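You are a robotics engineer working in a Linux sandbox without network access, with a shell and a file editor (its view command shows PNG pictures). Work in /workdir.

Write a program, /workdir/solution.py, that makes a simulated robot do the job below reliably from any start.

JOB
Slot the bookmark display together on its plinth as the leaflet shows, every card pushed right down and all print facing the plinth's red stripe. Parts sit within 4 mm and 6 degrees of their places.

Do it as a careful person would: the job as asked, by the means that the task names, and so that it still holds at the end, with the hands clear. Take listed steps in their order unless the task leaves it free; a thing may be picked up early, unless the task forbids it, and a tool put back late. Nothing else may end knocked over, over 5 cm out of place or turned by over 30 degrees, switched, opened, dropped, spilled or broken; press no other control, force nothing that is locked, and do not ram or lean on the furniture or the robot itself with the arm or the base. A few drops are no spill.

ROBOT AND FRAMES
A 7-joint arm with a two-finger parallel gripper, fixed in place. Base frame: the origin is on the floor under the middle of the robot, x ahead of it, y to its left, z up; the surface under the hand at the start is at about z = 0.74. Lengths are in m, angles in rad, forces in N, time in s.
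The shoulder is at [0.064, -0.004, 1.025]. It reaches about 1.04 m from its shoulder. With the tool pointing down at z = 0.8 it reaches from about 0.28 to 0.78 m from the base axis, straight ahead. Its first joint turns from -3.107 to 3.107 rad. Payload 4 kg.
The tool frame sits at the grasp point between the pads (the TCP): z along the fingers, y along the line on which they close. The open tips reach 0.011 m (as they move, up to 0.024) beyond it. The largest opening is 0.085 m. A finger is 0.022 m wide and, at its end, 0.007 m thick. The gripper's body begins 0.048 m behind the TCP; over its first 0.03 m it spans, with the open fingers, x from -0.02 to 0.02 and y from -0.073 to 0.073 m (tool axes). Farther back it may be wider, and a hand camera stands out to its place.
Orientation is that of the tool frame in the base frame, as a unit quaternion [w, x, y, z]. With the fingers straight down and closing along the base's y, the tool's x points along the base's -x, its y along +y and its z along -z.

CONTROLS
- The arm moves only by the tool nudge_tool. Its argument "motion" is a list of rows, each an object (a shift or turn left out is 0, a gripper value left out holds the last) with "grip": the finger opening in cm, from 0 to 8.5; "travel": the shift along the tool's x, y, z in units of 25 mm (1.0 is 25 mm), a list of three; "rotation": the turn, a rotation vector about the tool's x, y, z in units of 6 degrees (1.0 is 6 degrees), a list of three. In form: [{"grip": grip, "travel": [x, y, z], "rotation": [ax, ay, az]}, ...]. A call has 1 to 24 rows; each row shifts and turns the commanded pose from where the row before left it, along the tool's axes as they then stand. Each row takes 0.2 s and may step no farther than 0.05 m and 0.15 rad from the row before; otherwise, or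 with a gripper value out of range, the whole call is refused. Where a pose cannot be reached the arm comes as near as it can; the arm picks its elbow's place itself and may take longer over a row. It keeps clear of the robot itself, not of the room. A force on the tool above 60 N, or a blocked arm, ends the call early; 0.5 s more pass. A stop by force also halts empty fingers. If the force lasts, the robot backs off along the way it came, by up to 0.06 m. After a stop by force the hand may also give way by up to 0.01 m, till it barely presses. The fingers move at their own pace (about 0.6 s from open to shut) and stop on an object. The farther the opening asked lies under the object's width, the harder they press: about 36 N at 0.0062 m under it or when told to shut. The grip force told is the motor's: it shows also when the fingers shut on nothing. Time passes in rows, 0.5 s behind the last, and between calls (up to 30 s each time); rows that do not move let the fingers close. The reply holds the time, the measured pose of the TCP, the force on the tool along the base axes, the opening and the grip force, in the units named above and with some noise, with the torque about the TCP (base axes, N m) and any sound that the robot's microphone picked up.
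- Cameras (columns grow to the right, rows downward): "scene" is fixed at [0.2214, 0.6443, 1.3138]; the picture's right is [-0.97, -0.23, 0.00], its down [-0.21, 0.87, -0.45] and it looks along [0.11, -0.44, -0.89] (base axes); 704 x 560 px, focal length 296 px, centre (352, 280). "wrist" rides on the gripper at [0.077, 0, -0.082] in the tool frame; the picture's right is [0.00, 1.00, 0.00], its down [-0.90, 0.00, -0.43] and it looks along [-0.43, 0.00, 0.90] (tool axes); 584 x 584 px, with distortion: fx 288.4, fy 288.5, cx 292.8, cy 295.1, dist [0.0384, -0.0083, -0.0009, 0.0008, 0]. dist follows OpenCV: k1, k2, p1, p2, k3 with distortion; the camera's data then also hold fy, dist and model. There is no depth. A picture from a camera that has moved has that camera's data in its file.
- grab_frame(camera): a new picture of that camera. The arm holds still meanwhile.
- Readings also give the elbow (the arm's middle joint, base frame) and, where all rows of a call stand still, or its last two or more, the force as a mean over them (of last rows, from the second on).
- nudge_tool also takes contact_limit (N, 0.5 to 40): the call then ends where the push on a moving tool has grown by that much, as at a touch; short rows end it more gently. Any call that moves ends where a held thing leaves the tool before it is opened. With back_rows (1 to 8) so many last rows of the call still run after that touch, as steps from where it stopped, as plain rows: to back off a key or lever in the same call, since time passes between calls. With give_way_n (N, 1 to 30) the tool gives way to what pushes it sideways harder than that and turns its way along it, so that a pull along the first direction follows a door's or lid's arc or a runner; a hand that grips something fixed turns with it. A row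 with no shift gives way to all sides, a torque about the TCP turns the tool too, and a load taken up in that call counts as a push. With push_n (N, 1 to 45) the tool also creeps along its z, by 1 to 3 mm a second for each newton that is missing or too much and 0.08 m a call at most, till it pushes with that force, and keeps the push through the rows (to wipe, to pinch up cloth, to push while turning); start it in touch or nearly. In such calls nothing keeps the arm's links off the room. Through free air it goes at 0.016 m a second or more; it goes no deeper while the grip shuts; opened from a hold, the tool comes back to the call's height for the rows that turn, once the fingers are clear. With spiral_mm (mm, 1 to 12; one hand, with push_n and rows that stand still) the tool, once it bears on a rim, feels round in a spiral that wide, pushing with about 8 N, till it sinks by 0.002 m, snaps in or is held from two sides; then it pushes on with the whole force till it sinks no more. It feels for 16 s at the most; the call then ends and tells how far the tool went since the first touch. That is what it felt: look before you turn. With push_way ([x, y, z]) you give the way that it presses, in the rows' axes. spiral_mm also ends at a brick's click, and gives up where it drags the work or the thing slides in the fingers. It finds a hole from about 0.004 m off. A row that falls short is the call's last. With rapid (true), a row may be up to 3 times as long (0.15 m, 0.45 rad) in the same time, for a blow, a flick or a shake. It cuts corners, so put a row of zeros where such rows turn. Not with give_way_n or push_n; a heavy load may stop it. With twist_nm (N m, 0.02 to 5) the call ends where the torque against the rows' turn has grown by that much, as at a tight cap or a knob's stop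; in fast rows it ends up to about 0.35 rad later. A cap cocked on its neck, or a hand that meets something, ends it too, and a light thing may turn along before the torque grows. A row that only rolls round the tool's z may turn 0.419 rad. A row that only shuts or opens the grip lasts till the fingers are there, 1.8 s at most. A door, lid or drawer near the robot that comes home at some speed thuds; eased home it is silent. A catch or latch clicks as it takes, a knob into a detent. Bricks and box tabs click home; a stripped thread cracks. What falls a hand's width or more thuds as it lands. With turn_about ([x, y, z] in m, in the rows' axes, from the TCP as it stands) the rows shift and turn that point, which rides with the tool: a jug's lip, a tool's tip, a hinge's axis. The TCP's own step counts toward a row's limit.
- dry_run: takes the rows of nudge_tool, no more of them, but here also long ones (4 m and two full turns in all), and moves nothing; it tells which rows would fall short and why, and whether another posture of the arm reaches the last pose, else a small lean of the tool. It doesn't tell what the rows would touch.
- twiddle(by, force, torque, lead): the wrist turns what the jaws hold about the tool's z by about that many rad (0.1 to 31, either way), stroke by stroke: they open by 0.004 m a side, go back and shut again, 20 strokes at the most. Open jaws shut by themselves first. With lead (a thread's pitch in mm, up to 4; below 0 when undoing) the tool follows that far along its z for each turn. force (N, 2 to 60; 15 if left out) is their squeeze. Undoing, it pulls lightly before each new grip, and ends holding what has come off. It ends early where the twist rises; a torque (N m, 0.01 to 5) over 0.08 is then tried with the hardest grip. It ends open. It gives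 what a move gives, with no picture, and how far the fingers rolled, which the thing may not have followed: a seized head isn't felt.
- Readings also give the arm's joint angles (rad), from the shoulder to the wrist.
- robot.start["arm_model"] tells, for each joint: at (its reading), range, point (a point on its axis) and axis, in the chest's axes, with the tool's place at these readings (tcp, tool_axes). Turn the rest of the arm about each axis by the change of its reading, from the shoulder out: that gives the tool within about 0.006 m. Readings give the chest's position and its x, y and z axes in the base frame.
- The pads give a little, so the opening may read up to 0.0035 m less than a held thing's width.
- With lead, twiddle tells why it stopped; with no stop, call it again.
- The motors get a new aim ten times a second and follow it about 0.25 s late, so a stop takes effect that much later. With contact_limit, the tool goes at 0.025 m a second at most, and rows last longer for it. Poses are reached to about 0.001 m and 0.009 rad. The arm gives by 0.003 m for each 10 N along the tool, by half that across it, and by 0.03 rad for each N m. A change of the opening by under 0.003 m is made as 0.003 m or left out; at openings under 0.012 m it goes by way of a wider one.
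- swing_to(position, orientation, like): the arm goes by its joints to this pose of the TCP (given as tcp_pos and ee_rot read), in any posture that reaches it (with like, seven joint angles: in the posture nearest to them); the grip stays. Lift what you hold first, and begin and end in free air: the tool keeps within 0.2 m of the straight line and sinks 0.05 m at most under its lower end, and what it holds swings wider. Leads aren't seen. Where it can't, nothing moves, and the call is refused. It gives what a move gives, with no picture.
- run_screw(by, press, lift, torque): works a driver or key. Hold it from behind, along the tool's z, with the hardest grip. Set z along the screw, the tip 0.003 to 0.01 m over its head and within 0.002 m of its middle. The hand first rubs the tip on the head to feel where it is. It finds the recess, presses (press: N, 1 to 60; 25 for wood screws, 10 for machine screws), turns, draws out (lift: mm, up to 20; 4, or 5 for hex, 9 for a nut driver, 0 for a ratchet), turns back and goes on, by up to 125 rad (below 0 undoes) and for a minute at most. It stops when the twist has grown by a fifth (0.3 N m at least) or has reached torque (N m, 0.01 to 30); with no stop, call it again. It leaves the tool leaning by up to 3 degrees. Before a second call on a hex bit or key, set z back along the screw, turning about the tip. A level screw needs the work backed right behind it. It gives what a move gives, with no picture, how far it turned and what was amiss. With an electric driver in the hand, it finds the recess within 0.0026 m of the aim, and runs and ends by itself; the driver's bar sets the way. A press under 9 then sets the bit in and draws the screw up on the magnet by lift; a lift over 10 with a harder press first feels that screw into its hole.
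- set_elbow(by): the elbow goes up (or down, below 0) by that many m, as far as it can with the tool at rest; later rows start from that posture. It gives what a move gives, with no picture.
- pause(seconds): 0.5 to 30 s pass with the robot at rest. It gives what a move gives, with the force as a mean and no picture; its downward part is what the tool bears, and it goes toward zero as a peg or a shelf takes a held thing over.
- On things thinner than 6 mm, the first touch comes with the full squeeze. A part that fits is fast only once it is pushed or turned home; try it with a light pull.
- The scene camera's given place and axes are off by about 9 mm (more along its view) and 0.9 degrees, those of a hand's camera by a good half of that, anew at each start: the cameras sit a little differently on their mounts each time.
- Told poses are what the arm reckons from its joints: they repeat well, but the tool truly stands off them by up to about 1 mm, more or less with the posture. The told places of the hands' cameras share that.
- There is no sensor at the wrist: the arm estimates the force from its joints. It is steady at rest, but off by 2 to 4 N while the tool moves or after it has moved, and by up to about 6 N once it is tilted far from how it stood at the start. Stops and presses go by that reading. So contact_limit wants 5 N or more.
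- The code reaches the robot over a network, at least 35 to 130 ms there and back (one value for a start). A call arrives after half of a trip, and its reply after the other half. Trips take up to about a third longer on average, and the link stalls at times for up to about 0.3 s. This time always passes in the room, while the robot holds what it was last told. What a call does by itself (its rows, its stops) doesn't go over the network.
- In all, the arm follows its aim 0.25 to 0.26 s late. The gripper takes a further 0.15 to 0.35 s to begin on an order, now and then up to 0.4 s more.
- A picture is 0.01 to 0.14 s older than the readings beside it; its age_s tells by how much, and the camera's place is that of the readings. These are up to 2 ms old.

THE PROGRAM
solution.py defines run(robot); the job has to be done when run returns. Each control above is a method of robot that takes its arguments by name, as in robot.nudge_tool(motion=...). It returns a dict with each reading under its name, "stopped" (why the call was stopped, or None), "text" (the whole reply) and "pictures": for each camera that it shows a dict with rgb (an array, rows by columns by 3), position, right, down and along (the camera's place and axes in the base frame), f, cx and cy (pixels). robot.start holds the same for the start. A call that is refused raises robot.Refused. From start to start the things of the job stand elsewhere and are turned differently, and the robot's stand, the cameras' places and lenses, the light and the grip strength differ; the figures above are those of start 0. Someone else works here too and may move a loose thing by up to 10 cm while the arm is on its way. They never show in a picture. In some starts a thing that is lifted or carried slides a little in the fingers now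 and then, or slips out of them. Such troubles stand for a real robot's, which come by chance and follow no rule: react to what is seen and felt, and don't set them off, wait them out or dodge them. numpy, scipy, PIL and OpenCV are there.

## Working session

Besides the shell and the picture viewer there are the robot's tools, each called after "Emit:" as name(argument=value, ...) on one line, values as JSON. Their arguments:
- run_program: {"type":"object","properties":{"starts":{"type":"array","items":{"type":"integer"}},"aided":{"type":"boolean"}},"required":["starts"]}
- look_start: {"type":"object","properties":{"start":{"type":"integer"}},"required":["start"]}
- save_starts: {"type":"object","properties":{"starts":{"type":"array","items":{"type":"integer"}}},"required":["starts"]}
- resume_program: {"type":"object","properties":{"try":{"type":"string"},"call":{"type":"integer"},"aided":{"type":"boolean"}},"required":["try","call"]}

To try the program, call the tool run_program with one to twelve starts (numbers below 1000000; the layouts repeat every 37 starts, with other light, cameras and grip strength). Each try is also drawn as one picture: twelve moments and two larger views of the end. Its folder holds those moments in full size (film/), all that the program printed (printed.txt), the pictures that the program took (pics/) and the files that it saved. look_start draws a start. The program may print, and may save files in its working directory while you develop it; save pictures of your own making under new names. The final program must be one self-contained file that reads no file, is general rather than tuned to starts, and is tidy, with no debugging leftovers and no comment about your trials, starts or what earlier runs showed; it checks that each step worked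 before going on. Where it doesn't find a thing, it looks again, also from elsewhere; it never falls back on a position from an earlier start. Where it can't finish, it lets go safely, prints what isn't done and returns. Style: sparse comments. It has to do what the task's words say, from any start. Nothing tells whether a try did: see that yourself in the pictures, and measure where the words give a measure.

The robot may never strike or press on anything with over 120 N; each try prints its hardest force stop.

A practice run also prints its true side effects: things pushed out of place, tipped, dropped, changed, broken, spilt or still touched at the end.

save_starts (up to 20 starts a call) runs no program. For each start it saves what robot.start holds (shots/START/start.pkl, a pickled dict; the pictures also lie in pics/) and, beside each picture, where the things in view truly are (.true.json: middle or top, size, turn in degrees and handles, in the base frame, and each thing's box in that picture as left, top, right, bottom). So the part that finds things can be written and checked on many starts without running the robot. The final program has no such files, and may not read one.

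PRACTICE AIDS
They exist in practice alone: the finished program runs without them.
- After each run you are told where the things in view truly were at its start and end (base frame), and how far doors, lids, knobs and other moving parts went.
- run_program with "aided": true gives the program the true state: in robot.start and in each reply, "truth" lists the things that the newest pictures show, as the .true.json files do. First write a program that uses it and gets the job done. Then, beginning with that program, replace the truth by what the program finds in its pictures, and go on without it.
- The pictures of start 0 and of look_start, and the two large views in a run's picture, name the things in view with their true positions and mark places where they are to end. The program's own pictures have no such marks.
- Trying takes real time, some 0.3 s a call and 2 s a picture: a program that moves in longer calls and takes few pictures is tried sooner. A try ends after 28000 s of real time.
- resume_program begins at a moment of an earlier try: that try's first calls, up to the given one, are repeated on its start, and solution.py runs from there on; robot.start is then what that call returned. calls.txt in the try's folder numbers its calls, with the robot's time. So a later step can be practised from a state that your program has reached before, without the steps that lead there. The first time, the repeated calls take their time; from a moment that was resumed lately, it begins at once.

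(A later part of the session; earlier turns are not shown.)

```bash
cd /workdir; cat src/e_job.py
```

```text
PLINTH = [("plinth", np.eye(4)), ("block", pose((0, 0, -0.006), (np.pi / 2, 0, 0)))]
LEAFLET = [("leaflet", pose((0, 0, 0.003), (-28 * DEG, 0, 0)))]
HIGH = 1.04
LOOSE_CAMERA = (0.05, 0.05, 0.01, 0.02, 0.02, 0.5)
IN_GROOVE = (0.05, 0.05, 0.5 * MM, 0.005, 1e-4, 0.5)


class Unfinished(Exception):
    pass


class Dropped(Exception):
    pass


class Base:
    """Something that stands on the table, and the cards that stand in it, each with its pose in the base's frame."""

    def __init__(self, fixed, z):
        self.fixed, self.z = fixed, z
        self.cards, self.pose = {}, None

    @property
    def parts(self):
        return self.fixed + [(card.kind, local) for card, local in self.cards.items()]

    def stand_at(self, T):
        self.pose = level(T, self.z)
        for card, local in self.cards.items():
            card.pose = self.pose @ local


class Holder(Base):
    def __init__(self, *cards):
        self.grooves = [across * MM for _, across in cards]
        super().__init__([("groove", flat_pose(0, across, 0, np.pi / 2)) for across in self.grooves], GROOVE_FLOOR)
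        for (card, _), across in zip(cards, self.grooves):
            card.move_to(self, pose((0, across, -card.corners[:, 2].min())))

    def free_grooves(self):
        return [across for across in self.grooves if all(abs(local[1, 3] - across) > 0.01 for local in self.cards.values())]


class Card:
    """`base` is what it stands in, if anything, and `grip` the point by which it is held for slotting in."""

    def __init__(self, name, plinth, x, y, z, yaw, entry, grip):
        self.name, self.kind = name, name.split()[0]
        self.seat = Seat(plinth, flat_pose(x * MM, y * MM, z * MM, yaw * DEG), entry * MM)
        self.grip = np.insert(grip, 1, 0) * MM
        self.corners = SLABS[self.kind].corners
        self.parts = [(self.kind, np.eye(4))]
        self.printed = self.kind in PRINTED
        self.base = self.pose = None

    @property
    def middle(self):
        return apply(self.pose, SLABS[self.kind].middle)

    def move_to(self, base, local=None):
        if self.base:
            del self.base.cards[self]
        self.base = base
        if base:
            base.cards[self] = local
            self.pose = None if base.pose is None else base.pose @ local


class Pinch:
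    """A card between the fingers, whose place there is only reckoned."""

    match = 0.0

    def __init__(self, card):
        self.card = card

    def update(self, view):
        pass


def level(T, z):
    return flat_pose(T[0, 3], T[1, 3], z, yaw_of(T))


def top_of(solids):
    return max(apply(T, SLABS[kind].corners)[:, 2].max() for kind, T in solids if kind in SLABS)


def best_of(fits):
    return max(fits, key=lambda fit: fit.share * min(fit.count / 100, 1))


class Job:
    def __init__(self, robot):
        self.robot, self.arm = robot, Arm(robot)
        self.plinth = plinth = Base(PLINTH, PLINTH_TOP)
        self.leaflet, self.edge = Base(LEAFLET, TABLE_Z), None
        self.cards = first, second, yellow, orange, red, divider, header = (
            Card("side card 1", plinth, SIDE_X, 0, 0, 90, 11, (8, 71)),
            Card("side card 2", plinth, -SIDE_X, 0, 0, 90, 11, (8, 71)),
            Card("yellow tier", plinth, 0, ROW_Y[0], 0, 0, 60, (0, 56)),
            Card("orange tier", plinth, 0, ROW_Y[1], 0, 0, 80, (0, 78)),
            Card("red tier", plinth, 0, ROW_Y[2], 0, 0, 101, (0, 108)),
            Card("divider", plinth, 0, 0, 0, 90, 116, (9, 114)),
            Card("header", plinth, 0, ROW_Y[3], 56, 0, 56, (0, 115)))
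        self.holders = (Holder((first, -55), (second, 55), (divider, 0)),
                        Holder((yellow, -72), (orange, -24), (red, 24), (header, 72)))

    def around(self, card=None, but=None):
        """The plinth, the holders and the cards in them, less a card or a base."""
        bases = [base for base in (self.plinth, *self.holders) if base.pose is not None and base is not but]
        return [part for base in bases for part in put(base.pose, base.fixed)] + [
            (other.kind, other.pose) for base in bases for other in base.cards if other is not card]

    def room(self, card):
        return self.around(card) + (put(self.leaflet.pose, LEAFLET) if self.leaflet.pose is not None else [])

    def overview(self, azimuth):
        self.arm.go(self.arm.from_polar(min(azimuth, 100 * DEG), 0.28, 1.05, 0, 0, 35 * DEG, 0), HIGH)
        return self.arm.look()

    def crossview(self, side):
        """A view from over the plinth, to its left or right."""
        azimuth, radius = self.arm.polar(self.plinth.pose)[:2]
        self.arm.go(self.arm.from_polar(azimuth, radius - 0.05, 1.05, side * 85 * DEG, 0, 30 * DEG, 0), HIGH)
        return self.arm.look()

    def wide_views(self):
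        azimuth = self.arm.azimuth(self.plinth.pose[:3, 3])
        return [self.crossview(-1), self.overview(azimuth - 25 * DEG), self.overview(azimuth + 25 * DEG), self.crossview(1)]

    def spot_plinth(self, view):
        eye, along = view.camera[:3, 3], view.camera[:3, 2]
        centre = eye + along * (TABLE_Z - eye[2]) / along[2]
        fit = best_of(Fit([view], self.plinth.parts, guess, (0.012, 0.012, 0, 0, 0, 0.08), LOOSE_CAMERA)
                      for guess in search([view], self.plinth.parts, PLINTH_TOP, centre, 0.5))
        return fit.pose if fit.good(0.8) else None

    def scene(self):
        return View(self.robot.grab_frame(camera="scene")["pictures"]["scene"])

    def survey(self):
        """Finds the plinth, sets the hand camera right by it, and finds the holders."""
        arm = self.arm
        for turn in np.array([0, 0, -35, 35, -70, 70]) * DEG:
            seen = self.spot_plinth(self.scene())
            azimuth = arm.azimuth(seen[:3, 3]) if seen is not None else arm.azimuth(self.robot.start["tcp_pos"]) + turn
            views = [self.overview(azimuth)]
            seen = self.spot_plinth(views[0])
            if seen is None:
                continue
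            azimuth = arm.azimuth(seen[:3, 3])
            for heading, back, height in ((100, 0.04, 0.18), (0, 0.03, 0.2), (-100, 0.04, 0.18)):
                over = pointing_down((*seen[:2, 3], PLINTH_TOP + height), azimuth + heading * DEG)
                arm.go(over @ pose((-back, 0, 0)), 0.97)
                views.append(arm.look())
            for span in (0.02, 0.006):
                fits = [Fit([view], PLINTH, seen, (span, span, span, 0, 0, 0), LOOSE_CAMERA) for view in views]
                mount, seen, misfit = calibrate(views, [fit.pose for fit in fits])
                for view in views:
                    view.mount = mount
            if misfit < 0.8 and all(fit.good() for fit in fits):
                arm.mount = mount
                self.plinth.stand_at(seen)
                wide = self.wide_views()
                self.edge = table_edge([wide[0], wide[-1]], azimuth)
                return self.take_stock(views[:1] + wide)
        raise Unfinished("the plinth was not found")

    def follow(self, base, views, in_front=(), share=0.5):
        """Measures anew where a base stands. False if it is not about there."""
        others = [*in_front, *self.around(but=base)]
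        fit = fit_standing(views, base.parts, base.pose, 0.008, others)
        if not fit.good(0.5):
            share = max(share, 0.65)
            fit = best_of(fit_standing(views, base.parts, base.pose @ pose((x, y, 0)), 0.012, others)
                          for x, y in product((-0.033, -0.011, 0.011, 0.033), repeat=2))
        if fit.good(share):
            base.stand_at(fit.pose)
        return fit.good(share)

    def take_stock(self, views):
        """Finds everything that stands on the table, near its last place or else anywhere."""
        for base in (self.plinth, *self.holders, self.leaflet):
            if base.pose is not None and self.follow(base, views, share=0.6):
                continue
            if any(kind in HUES for kind, _ in base.parts):
                fit = best_of(fit_standing(views, base.parts, guess, 0.012, self.around(but=base))
                              for guess in search(views, base.parts, base.z, self.plinth.pose[:3, 3], 0.45))
                if fit.good(0.55):
                    base.stand_at(fit.pose)

    def grasp_for(self, card):
        """The tool's pose on the card: the camera over its tall end, or else the way round that rolls the wrist less."""
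        return min((pointing_down(card.grip, heading) for heading in ((0, np.pi) if card.printed else (0,))),
                   key=lambda G: max(abs(self.arm.polar(T @ G)[3]) for T in (card.pose, card.seat.pose)))

    def close_look(self, card):
        """A view of the card's face, from its printed or its more open side."""
        G = self.grasp_for(card)
        middle = card.corners.mean(0)
        top = apply(card.pose, card.corners)[:, 2].max()
        points, solids = apply(card.pose, EDGES[card.kind].points[::4]), self.around(card)

        def stand(side):
            T = card.pose @ pointing_down((middle[0], side * 0.09, 0), yaw_of(G)) @ pose((-0.025, 0, 0))
            return pointing_down((*T[:2, 3], max(top + 0.06, 0.94)), yaw_of(T))

        def hidden(T):
            eye = apply(T, (0.077, 0, -0.082))
            return np.any([SLABS[kind].blocks(apply(inv(S), points), apply(inv(S), eye))
                           for kind, S in solids if kind in SLABS], 0).mean() - 0.3 * self.arm.slack(T)

        self.arm.go(min(map(stand, (-1,) if card.printed else (-1, 1)), key=hidden), max(top_of(solids), top) + 0.085)
        return self.arm.look()

    def locate(self, card):
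        """Measures where the card stands in its groove. False if it is not there."""
        for again in (False, True):
            if again or card.pose is None:
                self.take_stock(self.wide_views())
            if card.pose is None:
                continue
            view = self.close_look(card)
            fit = Fit([view], card.parts, card.pose, (0.012, 0.012, 0, 0.03, 0, 0.1), IN_GROOVE, self.around(card))
            if fit.good(0.5):
                card.pose = level(fit.pose, card.pose[2, 3])
                return True
        if card.pose is None:
            raise Unfinished(f"the holder of the {card.name} was not found")
        return False

    def grab(self, card):
        """Shuts the fingers on the card where it stands."""
        arm = self.arm
        leans = sorted(np.ndindex(17, 31), key=lambda lean: np.hypot(4 * (lean[0] - 8), lean[1] - 15))
        for across, along in leans:
            grasp = card.pose @ self.grasp_for(card) @ pose(turn=((across - 8) * DEG, (along - 15) * DEG, 0))
            if arm.slack(shifted(grasp, (0, 0, 0.03))) > 5 * MM:
                break
        above = arm.within_reach(shifted(grasp, 0.065 * card.pose[:3, 2]))
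        arm.move(arm.raised(above, 0.94), above)
        if not fit_standing([arm.look()], card.parts, card.pose, 0, self.around(card)).good(0.25):
            return None
        if arm.move(grasp, contact_limit=8):
            arm.grip(0)
            if 0.002 < arm.reading["opening"] < 0.007:
                return Hold(arm.look(), card.kind, inv(arm.tool) @ card.pose)
            arm.grip(OPEN)
        arm.move(above)
        return None

    def still_held(self):
        if self.arm.reading["opening"] < 0.002:
            raise Dropped

    def watch(self, hold):
        self.still_held()
        view = self.arm.look()
        hold.update(view)
        if hold.match < 0.8:
            self.arm.grip(0)
            self.still_held()
        return view

    def release(self):
        self.arm.grip(OPEN)
        self.arm.move(self.arm.tool @ BACK_OFF)

    def lift(self, hold):
        """Lifts the card from its groove. If it has slid far, sets it back for a new grip."""
        start = self.arm.aim
        self.arm.move(shifted(start, (0, 0, 0.03)), step=0.015)
        self.watch(hold)
        if hold.slide[2] < 0.014:
            return True
        self.arm.move(start, contact_limit=6)
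        self.release()
        return False

    def over(self, seat, hold, height, aside=0.0):
        """The tool's pose that has the card at that height over the seat."""
        T = seat.above(height) @ pose((0, aside, 0)) @ inv(hold.card)
        return self.arm.within_reach(T, hold.card[:3, 3])

    def sight(self, card, hold, base):
        """Measures the card in the hand and the base under it. False if the base is not there."""
        view = self.watch(hold)
        return self.follow(base, [view], [(card.kind, view.tool @ hold.card)])

    def carry(self, card, hold):
        """Takes the card over its seat on the plinth. False if the plinth can't be found."""
        seat = card.seat
        clear = top_of(self.around(card)) + 0.025 - card.corners[:, 2].min()
        for _ in range(4):
            high = self.over(seat, hold, max(clear - seat.pose[2, 3], seat.entry + 0.03), 0.02)
            if not self.arm.travel(high, high[2, 3]):
                self.still_held()
                self.arm.swing(self.arm.raised(self.arm.aim, high[2, 3]))
                continue
            if self.sight(card, hold, self.plinth):
                return True
            seen = self.spot_plinth(self.scene())
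            if seen is not None:
                self.plinth.stand_at(seen)
        return False

    def press(self, hold, seat, aside):
        """Pushes the card down; where it catches, feels round for the slots."""
        arm = self.arm
        for feel in (False, True, False):
            if feel:
                line_up = self.over(seat, hold, seat.entry, aside)
                arm.move(shifted(line_up, (0, 0, arm.tool[2, 3] + 2 * MM - line_up[2, 3])), contact_limit=seat.force)
                arm.feel_down(seat.force, 2.5)
            else:
                arm.move(self.over(seat, hold, -0.009, aside), contact_limit=seat.force, step=0.006)
            self.watch(hold)
            if seat.gap(arm.tool @ hold.card) < seat.play:
                return True
        return False

    def insert(self, card, hold, seat):
        """Slots the card in and lets go of it. False if it won't go in."""
        for again, aside in enumerate(np.array([0, 0, 0.8, -0.8, 1.6, -1.6]) * MM):
            self.arm.move(self.over(seat, hold, seat.entry + 0.01), contact_limit=12)
            if not self.sight(card, hold, seat.base) and seat is card.seat:
                self.carry(card, hold)
                continue
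            if again:
                self.arm.aim = self.arm.tool
            self.arm.move(self.over(seat, hold, seat.entry + 0.005, aside))
            if self.press(hold, seat, aside):
                self.release()
                card.move_to(seat.base, seat.local)
                return True
        return False

    def seated(self, card):
        """Whether the card is seen right down in its seat, with its print toward the stripe."""
        view = self.close_look(card)
        self.follow(self.plinth, [view])
        others = self.around(card)
        fit = Fit([view], card.parts, card.seat.pose, (0, 0, 0.012, 0, 0.06, 0),
                  (1 * MM, 0.5 * MM, 0.02, 0.01, 0.1, 0.01), others)
        if not fit.good(0.5) or card.seat.gap(fit.pose) > 2.5 * MM:
            return False
        face = apply(fit.pose, SLABS[card.kind].face(4 * MM))
        face = face[view.sees(face, others)]
        return not card.printed or sample(likeness(view, card.kind), view.project(face)).mean() > 0.08

    def fetch(self, card):
        """Takes the card from its groove to its seat on the plinth, or else back to a groove."""
        if not self.locate(card):
            return card.move_to(None)
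        hold = self.grab(card)
        if hold is None or not self.lift(hold):
            return
        card.move_to(None)
        if not (self.carry(card, hold) and self.insert(card, hold, card.seat)):
            self.stand(card, hold)

    def planner(self, card):
        holders = [holder for holder in self.holders if holder.pose is not None]
        return Planner(self.arm, card, self.room(card), holders, self.edge)

    def stand(self, card, hold):
        """Stands the held card in a groove, or failing that sets it down where it is."""
        arm, height = self.arm, top_of(self.around(card)) + 0.19
        seats = islice(self.planner(card).good_seats(hold.card), 3)
        seat = next((seat for seat, _ in seats if arm.go(self.over(seat, hold, 0.06), height)), None)
        if seat and self.insert(card, hold, seat):
            if seat.local[2, 2] < 0.99:
                card.move_to(None)
            return
        self.still_held()
        card.pose = self.set_down() @ hold.card

    def set_down(self):
        """Lowers what is held till it touches and lets go. Gives the tool's pose at the touch."""
        arm = self.arm
        arm.move(shifted(arm.aim, (0, 0, TABLE_Z - arm.aim[2, 3])), contact_limit=6)
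        touch = arm.tool
        self.release()
        return touch

    def look_round(self, point):
        """Slanting views of a point from three sides."""
        arm, views = self.arm, []
        point = np.r_[point[:2] * min(1, 0.75 / np.linalg.norm(point[:2])), point[2]]
        for heading in (100, 0, -100):
            T = pointing_down(point, arm.azimuth(point) + heading * DEG, -20 * DEG) @ pose((-0.015, 0, 0))
            arm.go(T @ pose((0, 0, (HIGH - T[2, 3]) / T[2, 2])), HIGH)
            views.append(arm.look())
        return views

    def seek(self, card):
        """Finds a loose card, and notes it if it stands in a groove or in its seat."""
        centre = card.middle
        views = self.look_round(centre)
        wide = self.wide_views()
        self.take_stock(views + wide)
        room, foot = self.room(card), -card.corners[:, 2].min()
        stands = [(self.plinth, card.seat.local)] + [
            (holder, flat_pose(0, across, foot, facing)) for holder in self.holders if holder.pose is not None
            for across in holder.free_grooves() for facing in (0, np.pi)]
        for scatter, share in ((0.1, 0.72), (0.02, 0.65), (0.2, 0.65), (0.02, 0.55)):
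            guesses = [card.pose] + [base.pose @ local for base, local in stands]
            fit = max((Fit(views + wide, card.parts, T, (4 * MM,) * 3 + (0.03,) * 3, (0.01,) * 3 + (0.1,) * 3, room)
                       for T in hunt(views + wide, card.kind, room, centre, scatter, guesses)),
                      key=lambda fit: (fit.share - 0.45) * fit.count)
            card.pose = fit.pose
            if fit.good(share, 700) and np.linalg.norm((card.middle - centre)[:2]) < 0.08:
                break
            centre = card.middle
            views = self.look_round(centre)
        else:
            raise Unfinished(f"the {card.name} fell and was not found")
        for base, local in stands:
            if base is not self.plinth:
                local[0, 3] = (inv(base.pose) @ card.pose)[0, 3]
            if np.abs(apply(base.pose @ local, card.corners) - apply(card.pose, card.corners)).max() < 4 * MM:
                card.move_to(base, local)

    def drag(self, card, stops):
        """Moves the fingertips on while they press on the card. False if it isn't seen to follow."""
        before = self.arm.tool
        self.arm.move(*stops, step=0.004, push_n=10)
        expected = shifted(card.pose, apply(self.arm.tool - before, (0, 0, fingertip(0))))
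        fit = Fit([self.arm.look()], card.parts, expected, (0.004, 0.012, 0.004, 0.15, 0.04, 0.1),
                  (0.004,) * 3 + (0.05,) * 3, self.room(card))
        card.pose = fit.pose
        return fit.good(0.5, 20)

    def slide(self, card):
        """Slides a card that lies flat part way over the table's edge."""
        arm, way = self.arm, self.planner(card).best_slide()
        if way is None:
            raise Unfinished(f"the {card.name} lies where the fingers can't get round it")
        arm.grip(0)
        if arm.go(shifted(way[0], (0, 0, 0.02)), top_of(self.around(card)) + 0.1):
            arm.move(way[0], contact_limit=6, step=0.004)
            for first in range(1, len(way), 3):
                if not self.drag(card, way[first:first + 3]):
                    break
            arm.aim = arm.tool
            arm.move(shifted(arm.aim, (0, 0, 0.03)))
        arm.grip(OPEN)

    def rescue(self, card):
        """Picks up a loose card and stands it in a groove."""
        arm = self.arm
        grasp = self.planner(card).best_grasp()
        if grasp is None:
            return self.slide(card)
        planned = card.pose
        arm.grip(grasp.opening)
        if not arm.go(planned @ grasp.approach @ BACK_OFF, top_of(self.around(card)) + 0.15):
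            return
        fit = Fit([arm.look()], card.parts, planned, (0,) * 6, (0.5 * MM,) * 3 + (0.005,) * 3, self.room(card))
        if fit.good(0.5):
            card.pose = fit.pose
        T = card.pose @ grasp.approach
        arm.move(T @ pose((0, 0, -0.03)), contact_limit=8) and arm.move(T, contact_limit=8, step=0.003)
        if np.linalg.norm(arm.tool[:3, 3] - T[:3, 3]) > 4 * MM:
            arm.move(T @ BACK_OFF)
            return
        arm.grip(0)
        tipping, out = (card.pose @ inv(planned) @ stop for stop in grasp.lift)
        arm.move(*tipping)
        arm.grip(0)
        self.still_held()
        if arm.reading["opening"] > 0.007 or not arm.move(out, contact_limit=12):
            self.still_held()
            arm.move(*tipping[::-1], T)
            arm.grip(grasp.opening)
            arm.move(T @ BACK_OFF)
            return
        self.stand(card, Pinch(grasp.held))

    def place(self, card):
        for _ in range(12):
            try:
                if card.base is None:
                    self.seek(card)
                if card.base is None:
                    self.rescue(card)
                if card.base in self.holders:
                    self.fetch(card)
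                if card.base is self.plinth:
                    if self.seated(card):
                        return
                    card.move_to(None)
            except Dropped:
                if card.base is None:
                    card.pose = shifted(card.pose, (self.arm.tool[:3, 3] - card.middle) * (1, 1, 0))
                card.move_to(None)
                self.release()
        raise Unfinished(f"the {card.name} could not be slotted in")

    def stand_clear(self):
        if 0.002 < self.arm.reading["opening"] < 0.007:
            self.set_down()
        self.arm.move(self.arm.raised(self.arm.aim, HIGH), contact_limit=12)


def run(robot):
    job = Job(robot)
    to_do = list(job.cards)
    try:
        job.arm.grip(OPEN)
        job.survey()
        while to_do:
            job.place(to_do[0])
            del to_do[0]
    except (Unfinished, robot.Refused) as why:
        print(f"Not done: {why}. Still to slot in: {', '.join(card.name for card in to_do)}.")
        job.stand_clear()
```

```bash
cd /workdir; sed -n 150,520p runs/070_start8/log.txt | grep -v "swing like" | cut -c1-220
```

```text
    fit yellow 1 0.53 1731 [ 2.2  0.2 -2.  -2.3  1.6 -0.8] true[-19.1  -1.2  -0. ] yaw 0.3 tilt 90/90
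    fit yellow 1 0.92 1787 [-1.1 -0.2  0.8 -1.   0.2 -0.1] true[-1.  -0.8 -0.2] yaw 0.4 tilt 90/90
    fit yellow 1 0.36 1049 [ 2.7  0.6  4.4 -0.4  0.7 -0.3] true[-143.1  140.7  -43.7] yaw -150.3 tilt 1/90
    fit yellow 1 0.20 492 [-7.1  2.  -4.1 -2.1 -0.8 -1.3] true[ 85.8 736.   -8.6] yaw 142.2 tilt 2/90
-- rescue
  plan cost 3.4 open 0.028 pitch 33 at [-39.3  -9.3   1.2] 11s
[45] rescue<place t=499.6 call=115
    fit yellow 1 0.98 253 [-0.2  0.3 -0.5  0.6 -0.2 -0.1] true[-0.7 -0.8  0.2] yaw 0.3 tilt 90/90
-- stand
  refused swing_to ['stand', 'rescue'] it found no way there; nothing moved
{'position': [0.2429924661262337, 0.5499846454795311, 1.081], 'orientation': [np.float64(0.4351561655663425), np.float64(-0.29667137863248566), np.float64(0.8359272164942491), np.float64(0.1544373445578335)], 'like': [1.
[46] watch<sight<insert t=530.2 call=130
    fit groove 4 0.90 412 [-0.1 -0.5 -0.2 -0.  -0.   0. ] 
  sight -> True
    nudge_tool 8 8 tcp [0.2361, 0.5445, 0.8698] F [-1.1, -0.4, 2.8] o 0.0039 STOP stopped in row 8: the force on the tool changed by as much as was asked; the commanded pos 
[47] watch<press<insert t=534.4 call=134
    gap 3.5 F [-1.8 -0.6  2.1]
  press -> True
  insert -> True
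-- seek
[48] look_round<seek<place t=543.0 call=140
[49] look_round<seek<place t=547.7 call=142
[50] look_round<seek<place t=552.8 call=144
[51] crossview<wide_views<seek t=556.0 call=146
[52] overview<wide_views<seek t=562.3 call=148
[53] overview<wide_views<seek t=565.3 call=150
[54] crossview<wide_views<seek t=571.5 call=152
    fit plinth 4 0.88 5962 [ 0.2  0.  -0.5 -0.   0.   0. ] true[1.4 0.3 0.5] yaw -0.4 tilt 0/0
    fit groove 4 0.84 3607 [ 0.5  0.4 -0.8 -0.  -0.  -0. ] 
    fit groove 7 0.84 4272 [-0.2  0.1 -0.6  0.   0.   0.2] 
    fit leaflet 1 0.91 1274 [-0.3  0.4  0.3 -0.  -0.   0. ] 
  take_stock -> None
    fit yellow 1 0.88 1298 [-0.1  0.  -0.6  0.4  0.2 -1. ] true[-0.7 -0.5 -0.3] yaw 162.6 tilt 90/90
    fit yellow 1 0.58 1331 [-2.   0.7 -5.2 -1.5  3.5  0.3] true[-1.3 -2.3 -3.8] yaw 75.4 tilt 86/90
    fit yellow 1 0.66 1439 [ 8.2  5.6 -0.2  2.3  1.  -1.5] true[ 3.8 -0.5 -0.4] yaw 3.5 tilt 90/90
    fit yellow 1 0.60 1515 [ 5.8 -1.9  1.2  0.1 -2.9 -1. ] true[-17.2  -0.8   0.2] yaw 44.9 tilt 90/90
    fit yellow 1 0.88 1297 [ 0.8  0.4 -1.   0.3 -0.  -0.1] true[-0.7 -0.5 -0.3] yaw 161.8 tilt 90/90
    fit yellow 1 0.28 1031 [-3.9  3.5 -6.1 -0.7  3.4 -0.8] true[ -0.9 106.1  51.1] yaw -90.2 tilt 3/90
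    fit yellow 1 0.33 1285 [ 3.2  0.9 -5.  -2.2 -0.8  1.6] true[-3.9 -4.5 48.5] yaw 87.3 tilt 2/90
-- rescue
  plan cost 0.0 open 0.013 pitch 0 at [-72.6   0.   39.7] 16s
[55] rescue<place t=606.2 call=156
    fit yellow 1 0.95 182 [ 0.1 -0.7 -0.3 -0.2 -0.1  0.1] true[-0.8  0.1  0.1] yaw 89.2 tilt 90/90
-- stand
[56] watch<sight<insert t=623.7 call=167
    fit groove 4 0.93 640 [-0.2 -0.4 -0.5 -0.  -0.   0.1] 
  sight -> True
    nudge_tool 7 8 tcp [0.2697, 0.5717, 0.896] F [-0.8, 0.0, 1.8] o 0.0039 STOP stopped in row 7: the force on the tool changed by as much as was asked; the commanded pos 
[57] watch<press<insert t=627.9 call=171
    gap 0.3 F [-1.3 -0.4  2.6]
  press -> True
  insert -> True
-- seek
[58] look_round<seek<place t=636.1 call=177
[59] look_round<seek<place t=640.9 call=179
[60] look_round<seek<place t=645.9 call=181
[61] crossview<wide_views<seek t=649.2 call=183
[62] overview<wide_views<seek t=655.5 call=185
[63] overview<wide_views<seek t=658.5 call=187
[64] crossview<wide_views<seek t=664.6 call=189
    fit plinth 4 0.88 5941 [-0.1  0.1 -0.5 -0.  -0.   0. ] true[1.5 0.2 0.5] yaw -0.4 tilt 0/0
    fit groove 4 0.83 3607 [ 0.2  0.1 -0.6 -0.  -0.   0. ] 
    fit groove 7 0.83 4241 [ 0.1 -0.1 -0.5  0.  -0.  -0. ] 
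    fit leaflet 1 0.91 1270 [ 0.1 -0.2  0.6 -0.  -0.  -0. ] 
  take_stock -> None
    fit yellow 1 0.87 1356 [-0.2 -0.  -1.  -0.   0.9 -0.5] true[-0.4 -0.2 -0.7] yaw 120.7 tilt 90/90
    fit yellow 1 0.57 1533 [-1.2  2.3 -0.6  0.8 -1.2  2.5] true[16.5 -0.2 -0.6] yaw 138.1 tilt 90/90
    fit yellow 1 0.62 1618 [-3.8  0.2  0.5  1.4  1.1  0.9] true[-18.2  -0.2   0.6] yaw -97.3 tilt 90/90
    fit yellow 1 0.46 1370 [ 4.9  2.   4.6  0.8 -3.1 -1.3] true[-1.8 -1.  -0.3] yaw -99.2 tilt 98/90
    fit yellow 1 0.87 1356 [ 0.5  0.1  0.5  0.  -0.1 -0.1] true[-0.4 -0.2 -0.7] yaw 121.1 tilt 90/90
    fit yellow 1 0.27 1069 [-4.6  3.8 -5.5 -0.6  3.9 -1. ] true[ -2.6 105.6  50.2] yaw -95.1 tilt 4/90
    fit yellow 1 0.32 1305 [ 4.1  2.6 -4.5 -1.8  0.7  0.6] true[-5.6 -5.4 47.8] yaw 83.3 tilt 2/90
-- rescue
  plan cost 0.0 open 0.013 pitch 0 at [-72.6   0.   39.7] 13s
[65] rescue<place t=699.4 call=193
    fit yellow 1 0.82 178 [ 0.1 -0.6  0.4  0.3 -0.   0.2] true[-0.5  0.6 -1. ] yaw 43.4 tilt 90/90
-- stand
[66] watch<sight<insert t=716.5 call=204
    fit groove 4 0.93 641 [-0.3 -0.5 -0.6 -0.  -0.  -0. ] 
  sight -> True
    nudge_tool 7 8 tcp [0.2764, 0.5763, 0.9166] F [-0.2, 0.1, 0.8] o 0.0039 STOP stopped in row 4: the force on the tool changed by as much as was asked; the commanded pos 
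[67] watch<press<insert t=719.9 call=208
    gap 22.8 F [-0.2  0.1  1. ]
[68] watch<press<insert t=738.8 call=212
    gap 23.2 F [-0.4  1.3  7.2]
    nudge_tool 6 8 tcp [0.2776, 0.5758, 0.9165] F [0.6, -1.4, 2.1] o 0.0039 STOP stopped in row 3: the force on the tool changed by as much as was asked; the commanded pos 
[69] watch<press<insert t=740.8 call=215
    gap 21.9 F [ 0.7 -1.4  1.9]
  press -> False
[70] watch<sight<insert t=742.8 call=218
    fit groove 4 0.89 646 [-1.1  0.5 -1.  -0.  -0.   0.1] 
  sight -> True
    nudge_tool 7 8 tcp [0.2753, 0.576, 0.9159] F [-0.5, 0.4, 2.1] o 0.0039 STOP stopped in row 4: the force on the tool changed by as much as was asked; the commanded pos 
[71] watch<press<insert t=746.0 call=222
    gap 21.9 F [-0.3  0.5  1.8]
[72] watch<press<insert t=764.9 call=226
    gap 22.3 F [-0.2  1.2  6. ]
    nudge_tool 6 8 tcp [0.2791, 0.5768, 0.9155] F [0.1, -0.3, 0.2] o 0.0039 STOP stopped in row 3: the force on the tool changed by as much as was asked; the commanded pos 
[73] watch<press<insert t=766.8 call=229
    gap 21.3 F [-0.2 -0.1  0.3]
  press -> False
[74] watch<sight<insert t=768.9 call=232
    fit groove 4 0.89 643 [ 1.4 -0.2 -1.3 -0.  -0.   0.2] 
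  sight -> True
    nudge_tool 7 8 tcp [0.2743, 0.5769, 0.9156] F [-0.6, 0.2, 4.3] o 0.0039 STOP stopped in row 5: the force on the tool changed by as much as was asked; the commanded pos 
[75] watch<press<insert t=772.3 call=236
    gap 21.3 F [-1.1 -1.3  3. ]
[76] watch<press<insert t=791.2 call=240
    gap 20.8 F [-0.6  1.2  6.6]
    nudge_tool 6 8 tcp [0.2781, 0.5773, 0.9147] F [0.5, 0.1, 1.7] o 0.0039 STOP stopped in row 3: the force on the tool changed by as much as was asked; the commanded pos 
[77] watch<press<insert t=793.2 call=243
    gap 20.0 F [0.5 0.  1.4]
  press -> False
[78] watch<sight<insert t=795.3 call=246
    fit groove 4 0.91 642 [ 0.4  0.3 -1.  -0.  -0.   0.1] 
  sight -> True
    nudge_tool 7 8 tcp [0.2769, 0.5767, 0.9148] F [0.8, -0.3, 0.3] o 0.0039 STOP stopped in row 4: the force on the tool changed by as much as was asked; the commanded pos 
[79] watch<press<insert t=798.6 call=250
    gap 20.3 F [ 0.8 -0.3 -0.1]
[80] watch<press<insert t=817.3 call=254
    gap 21.2 F [-0.6  1.4  8.9]
    nudge_tool 6 8 tcp [0.2792, 0.5763, 0.9141] F [-0.3, 1.3, 2.0] o 0.0039 STOP stopped in row 4: the force on the tool changed by as much as was asked; the commanded pos 
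[81] watch<press<insert t=819.4 call=257
    gap 19.4 F [-0.3  1.4  1.6]
  press -> False
[82] watch<sight<insert t=821.5 call=260
    fit groove 4 0.90 642 [-0.1  0.1 -0.7 -0.  -0.   0.1] 
  sight -> True
    nudge_tool 7 8 tcp [0.2747, 0.5786, 0.9139] F [1.6, 0.0, 0.5] o 0.0039 STOP stopped in row 5: the force on the tool changed by as much as was asked; the commanded pos 
[83] watch<press<insert t=825.0 call=264
    gap 19.2 F [ 2.  -0.4  0. ]
[84] watch<press<insert t=843.7 call=268
    gap 20.5 F [-1.5  1.6  5.4]
    nudge_tool 6 8 tcp [0.2792, 0.5792, 0.9135] F [1.3, 0.6, 1.0] o 0.0039 STOP stopped in row 3: the force on the tool changed by as much as was asked; the commanded pos 
[85] watch<press<insert t=845.7 call=271
    gap 19.0 F [1.3 0.9 0.3]
  press -> False
[86] watch<sight<insert t=847.9 call=274
    fit groove 4 0.90 641 [ 0.7 -0.4 -0.8 -0.  -0.   0. ] 
  sight -> True
    nudge_tool 7 8 tcp [0.2769, 0.5753, 0.9136] F [0.3, -1.3, 1.4] o 0.0039 STOP stopped in row 5: the force on the tool changed by as much as was asked; the commanded pos 
[87] watch<press<insert t=851.3 call=278
    gap 19.1 F [-1.3 -2.   3.6]
[88] watch<press<insert t=870.3 call=282
    gap 19.4 F [-0.5  1.5  7.7]
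    nudge_tool 5 8 tcp [0.2797, 0.5754, 0.9129] F [0.7, 0.0, 2.1] o 0.0039 STOP stopped in row 3: the force on the tool changed by as much as was asked; the commanded pos 
[89] watch<press<insert t=872.4 call=285
    gap 18.1 F [0.5 0.2 1.3]
  press -> False
  insert -> False
    nudge_tool 5 6 tcp [0.2793, 0.5759, 0.9129] F [0.3, 0.4, 0.5] o 0.0039 STOP stopped in row 1: the force on the tool changed by as much as was asked; the commanded pos 
-- seek
[90] look_round<seek<place t=881.3 call=292
[91] look_round<seek<place t=886.1 call=294
[92] look_round<seek<place t=891.2 call=296
[93] crossview<wide_views<seek t=894.5 call=298
[94] overview<wide_views<seek t=900.8 call=300
[95] overview<wide_views<seek t=903.8 call=302
[96] crossview<wide_views<seek t=909.9 call=304
    fit plinth 4 0.90 5820 [-0.   0.1 -0.2  0.   0.   0. ] true[1.5 0.2 0.2] yaw -0.5 tilt 0/0
    fit groove 4 0.62 3508 [ 1.3  0.4 -0.7  0.   0.   0.1] 
    fit groove 7 0.85 4300 [-0.1  0.1 -0.5  0.   0.  -0. ] 
    fit leaflet 1 0.91 1283 [-0.1  0.2  0.5 -0.  -0.   0. ] 
  take_stock -> None
    fit yellow 1 0.92 1750 [ 0.2  2.1 -0.2  0.2 -0.6  0.6] true[-0.7 -0.6 -0.5] yaw -0.3 tilt 83/83
    fit yellow 1 0.52 1726 [ 0.  -2.9  0.3 -3.7 -1.5 -3.3] true[-0.4 -2.5 -1.7] yaw -4.4 tilt 79/83
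    fit yellow 1 0.52 1618 [ 4.1  2.9 -0.3  3.4  0.3  1. ] true[-13.3  -0.9   0.5] yaw 179.9 tilt 96/83
    fit yellow 1 0.41 1714 [ 3.9  3.  -0.3  3.8  0.4 -1.4] true[-20.4  -4.6  -0.3] yaw 1.7 tilt 88/83
    fit yellow 1 0.30 1636 [-3.4  4.5 -4.5 -0.2  0.6 -1.2] true[ 7.8 29.8 -1.3] yaw 77.0 tilt 93/83
    fit yellow 1 0.27 1237 [-1.4 -0.5 -4.6 -3.1 -2.5  1. ] true[ 5.4 27.7 61.6] yaw -93.7 tilt 4/83
    fit yellow 1 0.35 841 [ 6.4  3.6 -2.9 -2.2 -1.2 -0.2] true[-441.2  182.9   74.5] yaw -23.6 tilt 3/83
-- rescue
  plan cost 8.5 open 0.038 pitch 52 at [ 20.  -10.2  60.7] 11s
[97] rescue<place t=946.1 call=308
    fit yellow 1 0.87 245 [-0.   0.  -0.4 -0.3 -0.1 -0.2] true[-0.6 -0.9 -0.2] yaw -0.5 tilt 83/83
-- stand
[98] watch<sight<insert t=970.2 call=319
    fit groove 7 0.80 530 [-0.3 -0.5 -0.1 -0.  -0.  -0.1] 
  sight -> True
    nudge_tool 7 8 tcp [0.5471, 0.205, 0.8332] F [-0.3, -1.4, 0.7] o 0.0039 STOP stopped in row 5: the force on the tool changed by as much as was asked; the commanded pos 
[99] watch<press<insert t=974.0 call=323
    gap 15.5 F [ 0.5 -1.2  2.3]
    nudge_tool 3 None tcp [0.5404, 0.2083, 0.8251] F [-0.9, -2.5, 0.6] o 0.0039 STOP stopped in row 3: it sank and bears again, or is held from two sides; the commanded pose i 
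[100] watch<press<insert t=983.1 call=327
    gap 10.0 F [-1.1 -2.8  0.8]
    nudge_tool 3 8 tcp [0.5409, 0.2082, 0.8253] F [-0.8, -1.0, 1.2] o 0.0039 STOP stopped in row 2: the force on the tool changed by as much as was asked; the commanded pos 
[101] watch<press<insert t=985.0 call=330
    gap 8.8 F [-0.5 -0.5  0.3]
  press -> True
  insert -> True
[102] close_look<locate<fetch t=991.6 call=337
    fit yellow 1 0.51 253 [ 1.6 -0.2  0.3 -0.2  0.   0.4] true[-18.6  -0.4   0.2] yaw -0.1 tilt 0/0
  locate -> True
[103] grab<fetch<place t=993.5 call=339
    fit yellow 1 0.70 97 [-0.8 -0.1  0.2  0.  -0.   0.4] true[-17.8  -0.1   0.3] yaw -0.4 tilt 0/0
[104] grab<fetch<place t=998.1 call=342
  grab -> ok
[105] watch<lift<fetch t=999.5 call=344
    hold 1.00  [0. 0. 0. 0.] true[-18.8  -0.7   0.1] yaw 0.1 tilt 0/0
  lift -> True
[106] watch<sight<carry t=1008.9 call=347
    hold 0.99  [ 0.9  0.   1.8 -1.5] true[-17.2  -0.    0.1] yaw 0.5 tilt 1/2
    fit plinth 4 0.88 1024 [-0.1 -0.5 -0.4 -0.   0.   0. ] true[1.6 0.7 0.4] yaw -0.5 tilt 0/0
  sight -> True
  carry -> True
[107] watch<sight<insert t=1015.0 call=349
    hold 0.99  [ 0.8  0.1  1.4 -2. ] true[-17.8  -0.   -0.2] yaw 0.5 tilt 1/1
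    fit plinth 4 0.93 573 [ 0.2  0.4 -0.2  0.   0.  -0.1] true[1.4 0.4 0.2] yaw -0.4 tilt 0/0
  sight -> True
    nudge_tool 13 15 tcp [0.3369, 0.4835, 0.8216] F [-0.1, -1.3, 2.3] o 0.0039 STOP stopped in row 12: the force on the tool changed by as much as was asked; the commanded po 
[108] watch<press<insert t=1021.0 call=352
    hold 0.83  [ 2.3  0.1 -1.3  8.6] true[-11.7  -0.5  -0.1] yaw -0.4 tilt 11/13
    gap 28.0 F [-0.1 -1.3  2.3]
    nudge_tool 3 None tcp [0.3369, 0.4834, 0.82] F [0.5, 0.1, -0.3] o 0.0039 STOP stopped in row 3: it sank and bears again, or is held from two sides; the commanded pose i 
[109] watch<press<insert t=1026.6 call=355
    hold 0.33  [-1.1  0.9 -5.5  4.3] true[-16.1  -0.1   0. ] yaw 0.5 tilt 4/13
    gap 22.2 F [ 0.5  0.  -0.7]
    nudge_tool 5 15 tcp [0.3372, 0.4841, 0.8201] F [0.2, -1.2, 1.5] o 0.0039 STOP stopped in row 3: the force on the tool changed by as much as was asked; the commanded pos 
[110] watch<press<insert t=1030.7 call=358
    hold 0.55  [-0.2  0.3 -9.8  8.2] true[-13.3  -0.3  -5.6] yaw 0.4 tilt 1/13
    gap 23.4 F [ 0.3 -0.2  2.5]
  press -> False
[111] watch<sight<insert t=1035.9 call=361
    hold 0.55  [-0.3  0.3 -9.6  8.2] true[-13.   -0.2  -4.6] yaw 0.4 tilt 2/13
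    fit plinth 4 0.91 635 [-1.  -0.6 -0.7 -0.  -0.  -0.5] true[1.7 0.3 0.7] yaw 0.1 tilt 0/0
  sight -> True
    nudge_tool 13 15 tcp [0.3389, 0.4855, 0.8203] F [0.8, -0.4, 1.5] o 0.0039 STOP stopped in row 11: the force on the tool changed by as much as was asked; the commanded po 
[112] watch<press<insert t=1042.9 call=365
    hold 0.54  [ -0.2   0.4 -10.2   9.8] true[-12.5  -0.3  -5.2] yaw 0.3 tilt 2/13
    gap 24.6 F [ 1.5 -1.1  3.2]
[113] watch<press<insert t=1063.6 call=369
    hold 0.36  [  0.2   1.3 -10.6   8.8] true[-11.8   0.3  -3.5] yaw 0.1 tilt 1/13
    gap 22.1 F [-3.3  1.3  8. ]
    nudge_tool 6 15 tcp [0.3417, 0.4851, 0.8184] F [-0.2, -0.1, 0.3] o 0.0039 STOP stopped in row 4: the force on the tool changed by as much as was asked; the commanded pos 
[114] watch<press<insert t=1067.8 call=372
    hold 0.38  [  0.1   0.9 -12.4   7.2] true[-12.2   0.3  -4.5] yaw 0.0 tilt 2/13
    gap 25.1 F [-0.3  0.2  0.4]
  press -> False
[115] watch<sight<insert t=1073.0 call=375
    hold 0.36  [ -0.    1.  -12.4   7.2] true[-12.5   0.2  -4.2] yaw 0.1 tilt 1/16
    fit plinth 4 0.83 621 [ 1.   1.6 -0.5 -0.  -0.   0.6] true[0.7 0.1 0.5] yaw -0.4 tilt 0/0
  sight -> True
    nudge_tool 13 15 tcp [0.339, 0.4823, 0.8175] F [0.1, -0.4, -0.6] o 0.0039 STOP stopped in row 11: the force on the tool changed by as much as was asked; the commanded po 
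[116] watch<press<insert t=1079.8 call=379
    hold 0.33  [ 0.1  0.9 -7.4  5.7] true[-14.2  -0.    0.2] yaw -0.3 tilt 1/13
    gap 18.7 F [-0.4  0.3  0.1]
[117] watch<press<insert t=1100.6 call=383
    hold 0.46  [  0.3   0.4 -10.8   9.7] true[-11.6   0.   -2.7] yaw 0.4 tilt 4/14
    gap 24.1 F [-0.1 -3.8  8.5]
    nudge_tool 5 15 tcp [0.3364, 0.4846, 0.8152] F [-0.2, 0.1, 0.2] o 0.0039 STOP stopped in row 4: the force on the tool changed by as much as was asked; the commanded pos 
[118] watch<press<insert t=1105.2 call=386
    hold 0.32  [  0.1   0.9 -11.5  11.4] true[-11.3  -0.3   1.2] yaw -0.3 tilt 4/13
    gap 22.3 F [ 0.3 -0.1  0.2]
  press -> False
[119] watch<sight<insert t=1110.7 call=389
    hold 0.33  [  0.2   0.9 -11.5  11.6] true[-11.   -0.4   0.3] yaw 0.0 tilt 2/8
    fit plinth 4 0.91 706 [ 2.2  0.6 -0.8  0.   0.   2.1] true[0.7 0.1 0.8] yaw 0.5 tilt 0/0
  sight -> True
    nudge_tool 13 15 tcp [0.335, 0.4804, 0.8119] F [-0.3, 1.2, 1.1] o 0.0039 STOP stopped in row 12: the force on the tool changed by as much as was asked; the commanded po 
[120] watch<press<insert t=1117.7 call=393
    hold 0.28  [-0.6 -0.2 26.3  7.6] true[-17.7   0.3  39.7] yaw -0.4 tilt 3/13
    gap -17.4 F [0.  1.5 1.9]
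  press -> True
  insert -> True
  fetch -> None
[121] close_look<seated<place t=1126.2 call=400
    fit plinth 5 0.53 1094 [ 1.1 -1.1 -0.1  0.   0.   1.1] true[1.  1.2 0.1] yaw 0.3 tilt 0/0
    fit yellow 1 0.26 295 [-0.3  0.5 10.9  0.1  3.1 -0.2] true[-17.5   0.3   5.7] yaw -0.4 tilt 3/13
  seated -> False
-- seek
[122] look_round<seek<place t=1133.9 call=403
[123] look_round<seek<place t=1138.7 call=405
[124] look_round<seek<place t=1143.5 call=407
[125] crossview<wide_views<seek t=1146.7 call=409
[126] overview<wide_views<seek t=1153.0 call=411
[127] overview<wide_views<seek t=1156.0 call=413
[128] crossview<wide_views<seek t=1162.2 call=415
    fit plinth 4 0.61 6938 [-0.2  0.1  0.2 -0.   0.  -0. ] true[ 1.2  1.  -0.2] yaw 0.4 tilt 0/0
    fit groove 4 0.23 3015 [-3.9  1.1 -0.5 -0.  -0.  -1.1] 
    fit groove 4 0.20 3148 [10.6 11.1 -0.6 -0.  -0.   0.7] 
    fit groove 4 0.20 3120 [-4.  -4.8  0.1  0.  -0.  -2.9] 
    fit groove 4 0.24 2724 [ 7.   8.2 -1.1 -0.   0.   5.8] 
    fit groove 4 0.27 2490 [10.3  4.2 -0.6 -0.   0.  -0.7] 
    fit groove 4 0.26 3231 [ 7.7  9.3 -0.6  0.   0.  -2.2] 
    fit groove 4 0.22 3161 [ 9.6 -5.7 -0.5 -0.  -0.   4.3] 
    fit groove 4 0.27 2776 [ 9.8 11.7 -0.7 -0.  -0.   5.5] 
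    fit groove 4 0.34 2604 [ 4.8  5.6 -0.5 -0.   0.  -5.8] 
    fit groove 4 0.26 3282 [-4.3 10.4 -0.4 -0.   0.  -4. ] 
    fit groove 4 0.23 3195 [ 5.6 10.7 -0.3 -0.   0.   1.8] 
    fit groove 4 0.28 2831 [-0.6 12.  -0.5 -0.   0.   6. ] 
    fit groove 4 0.44 2680 [-1.7  3.8 -0.2  0.  -0.  -6.9] 
    fit groove 4 0.22 3336 [-6.   8.7 -0.1 -0.   0.  -4.9] 
    fit groove 4 0.19 3430 [ 6.3  0.1 -0.3 -0.  -0.  -3.4] 
    fit groove 4 0.22 2987 [ 7.9  6.4 -0.3  0.  -0.  -0.8] 
    fit groove 4 0.29 2746 [-9.9 -1.  -0.5 -0.   0.  -5.6] 
    fit groove 4 0.92 2633 [-0.9  1.8 -0.  -0.  -0.  -1.1] 
    fit groove 4 0.63 2663 [-2.6 -2.3  0.4 -0.  -0.   9.5] 
    fit groove 4 0.34 2655 [-4.3 -4.1 -0.5 -0.  -0.   4.6] 
    fit groove 4 0.25 1029 [ 12.6 -11.9   0.    0.   -0.    3.9] 
    fit groove 7 0.85 4027 [ 4.   0.5 -0.7  0.   0.   0.5] 
    fit leaflet 1 0.92 1272 [ 0.1 -0.5  1.  -0.  -0.  -0. ] 
  take_stock -> None
    fit yellow 1 0.87 1994 [ 0.5 -2.2  0.9 -3.3 -0.9  0.1] true[0.8 0.8 0.9] yaw 0.4 tilt 13/13
    fit yellow 1 0.43 492 [ 2.2 -8.8 -2.4 -2.6 -1.4 12.6] true[ 227.9 -119.3  -40.3] yaw -10.4 tilt 113/13
    fit yellow 1 0.82 263 [-3.2  2.  -0.3  5.2 -0.4  5.2] true[ 249.9  -24.5 -195.3] yaw -11.8 tilt 100/13
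    fit yellow 1 0.75 398 [-1.4 17.   6.7  0.6  0.3 -3.7] true[267.4 -48.8  -4.4] yaw -11.3 tilt 97/13
    fit yellow 1 0.44 1822 [ 0.9 -0.3  5.4 -1.3  0.3 -2. ] true[-16.6  -0.6  12. ] yaw 1.4 tilt 1/13
    fit yellow 1 0.16 625 [ 8.5  2.6 -3.4 -4.6 -6.   5.6] true[-24.5 250.3  51.5] yaw 17.3 tilt 8/13
    fit yellow 1 0.33 992 [ 5.   2.9 -3.9 -3.1  0.1  0.3] true[-307.   147.8   34.8] yaw -102.5 tilt 3/13
-- rescue
  plan cost 0.7 open 0.013 pitch 0 at [-20.    0.   73.6] 11s
[129] rescue<place t=1201.2 call=419
    fit yellow 1 0.92 131 [-0.1  0.3 -0.1  0.1 -0.  -0. ] true[1.  0.6 0.9] yaw 0.4 tilt 13/13
-- stand
[130] watch<sight<insert t=1226.5 call=430
    fit groove 7 0.74 490 [-0.3 -0.9  0.3 -0.  -0.  -0.4] 
  sight -> True
    nudge_tool 7 8 tcp [0.515, 0.2233, 0.8387] F [-1.5, -1.7, 1.8] o 0.0039 STOP stopped in row 5: the force on the tool changed by as much as was asked; the commanded pos 
[131] watch<press<insert t=1229.9 call=434
    gap 21.9 F [-1.2 -0.9 -0.1]
    nudge_tool 3 None tcp [0.5109, 0.219, 0.8179] F [0.5, -1.0, 0.4] o 0.0039 STOP stopped in row 3: it sank and bears again, or is held from two sides; the commanded pose i 
[132] watch<press<insert t=1238.2 call=438
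    gap 3.5 F [ 0.6 -1.2  0.2]
  press -> True
  insert -> True
[133] close_look<locate<fetch t=1244.8 call=445
```

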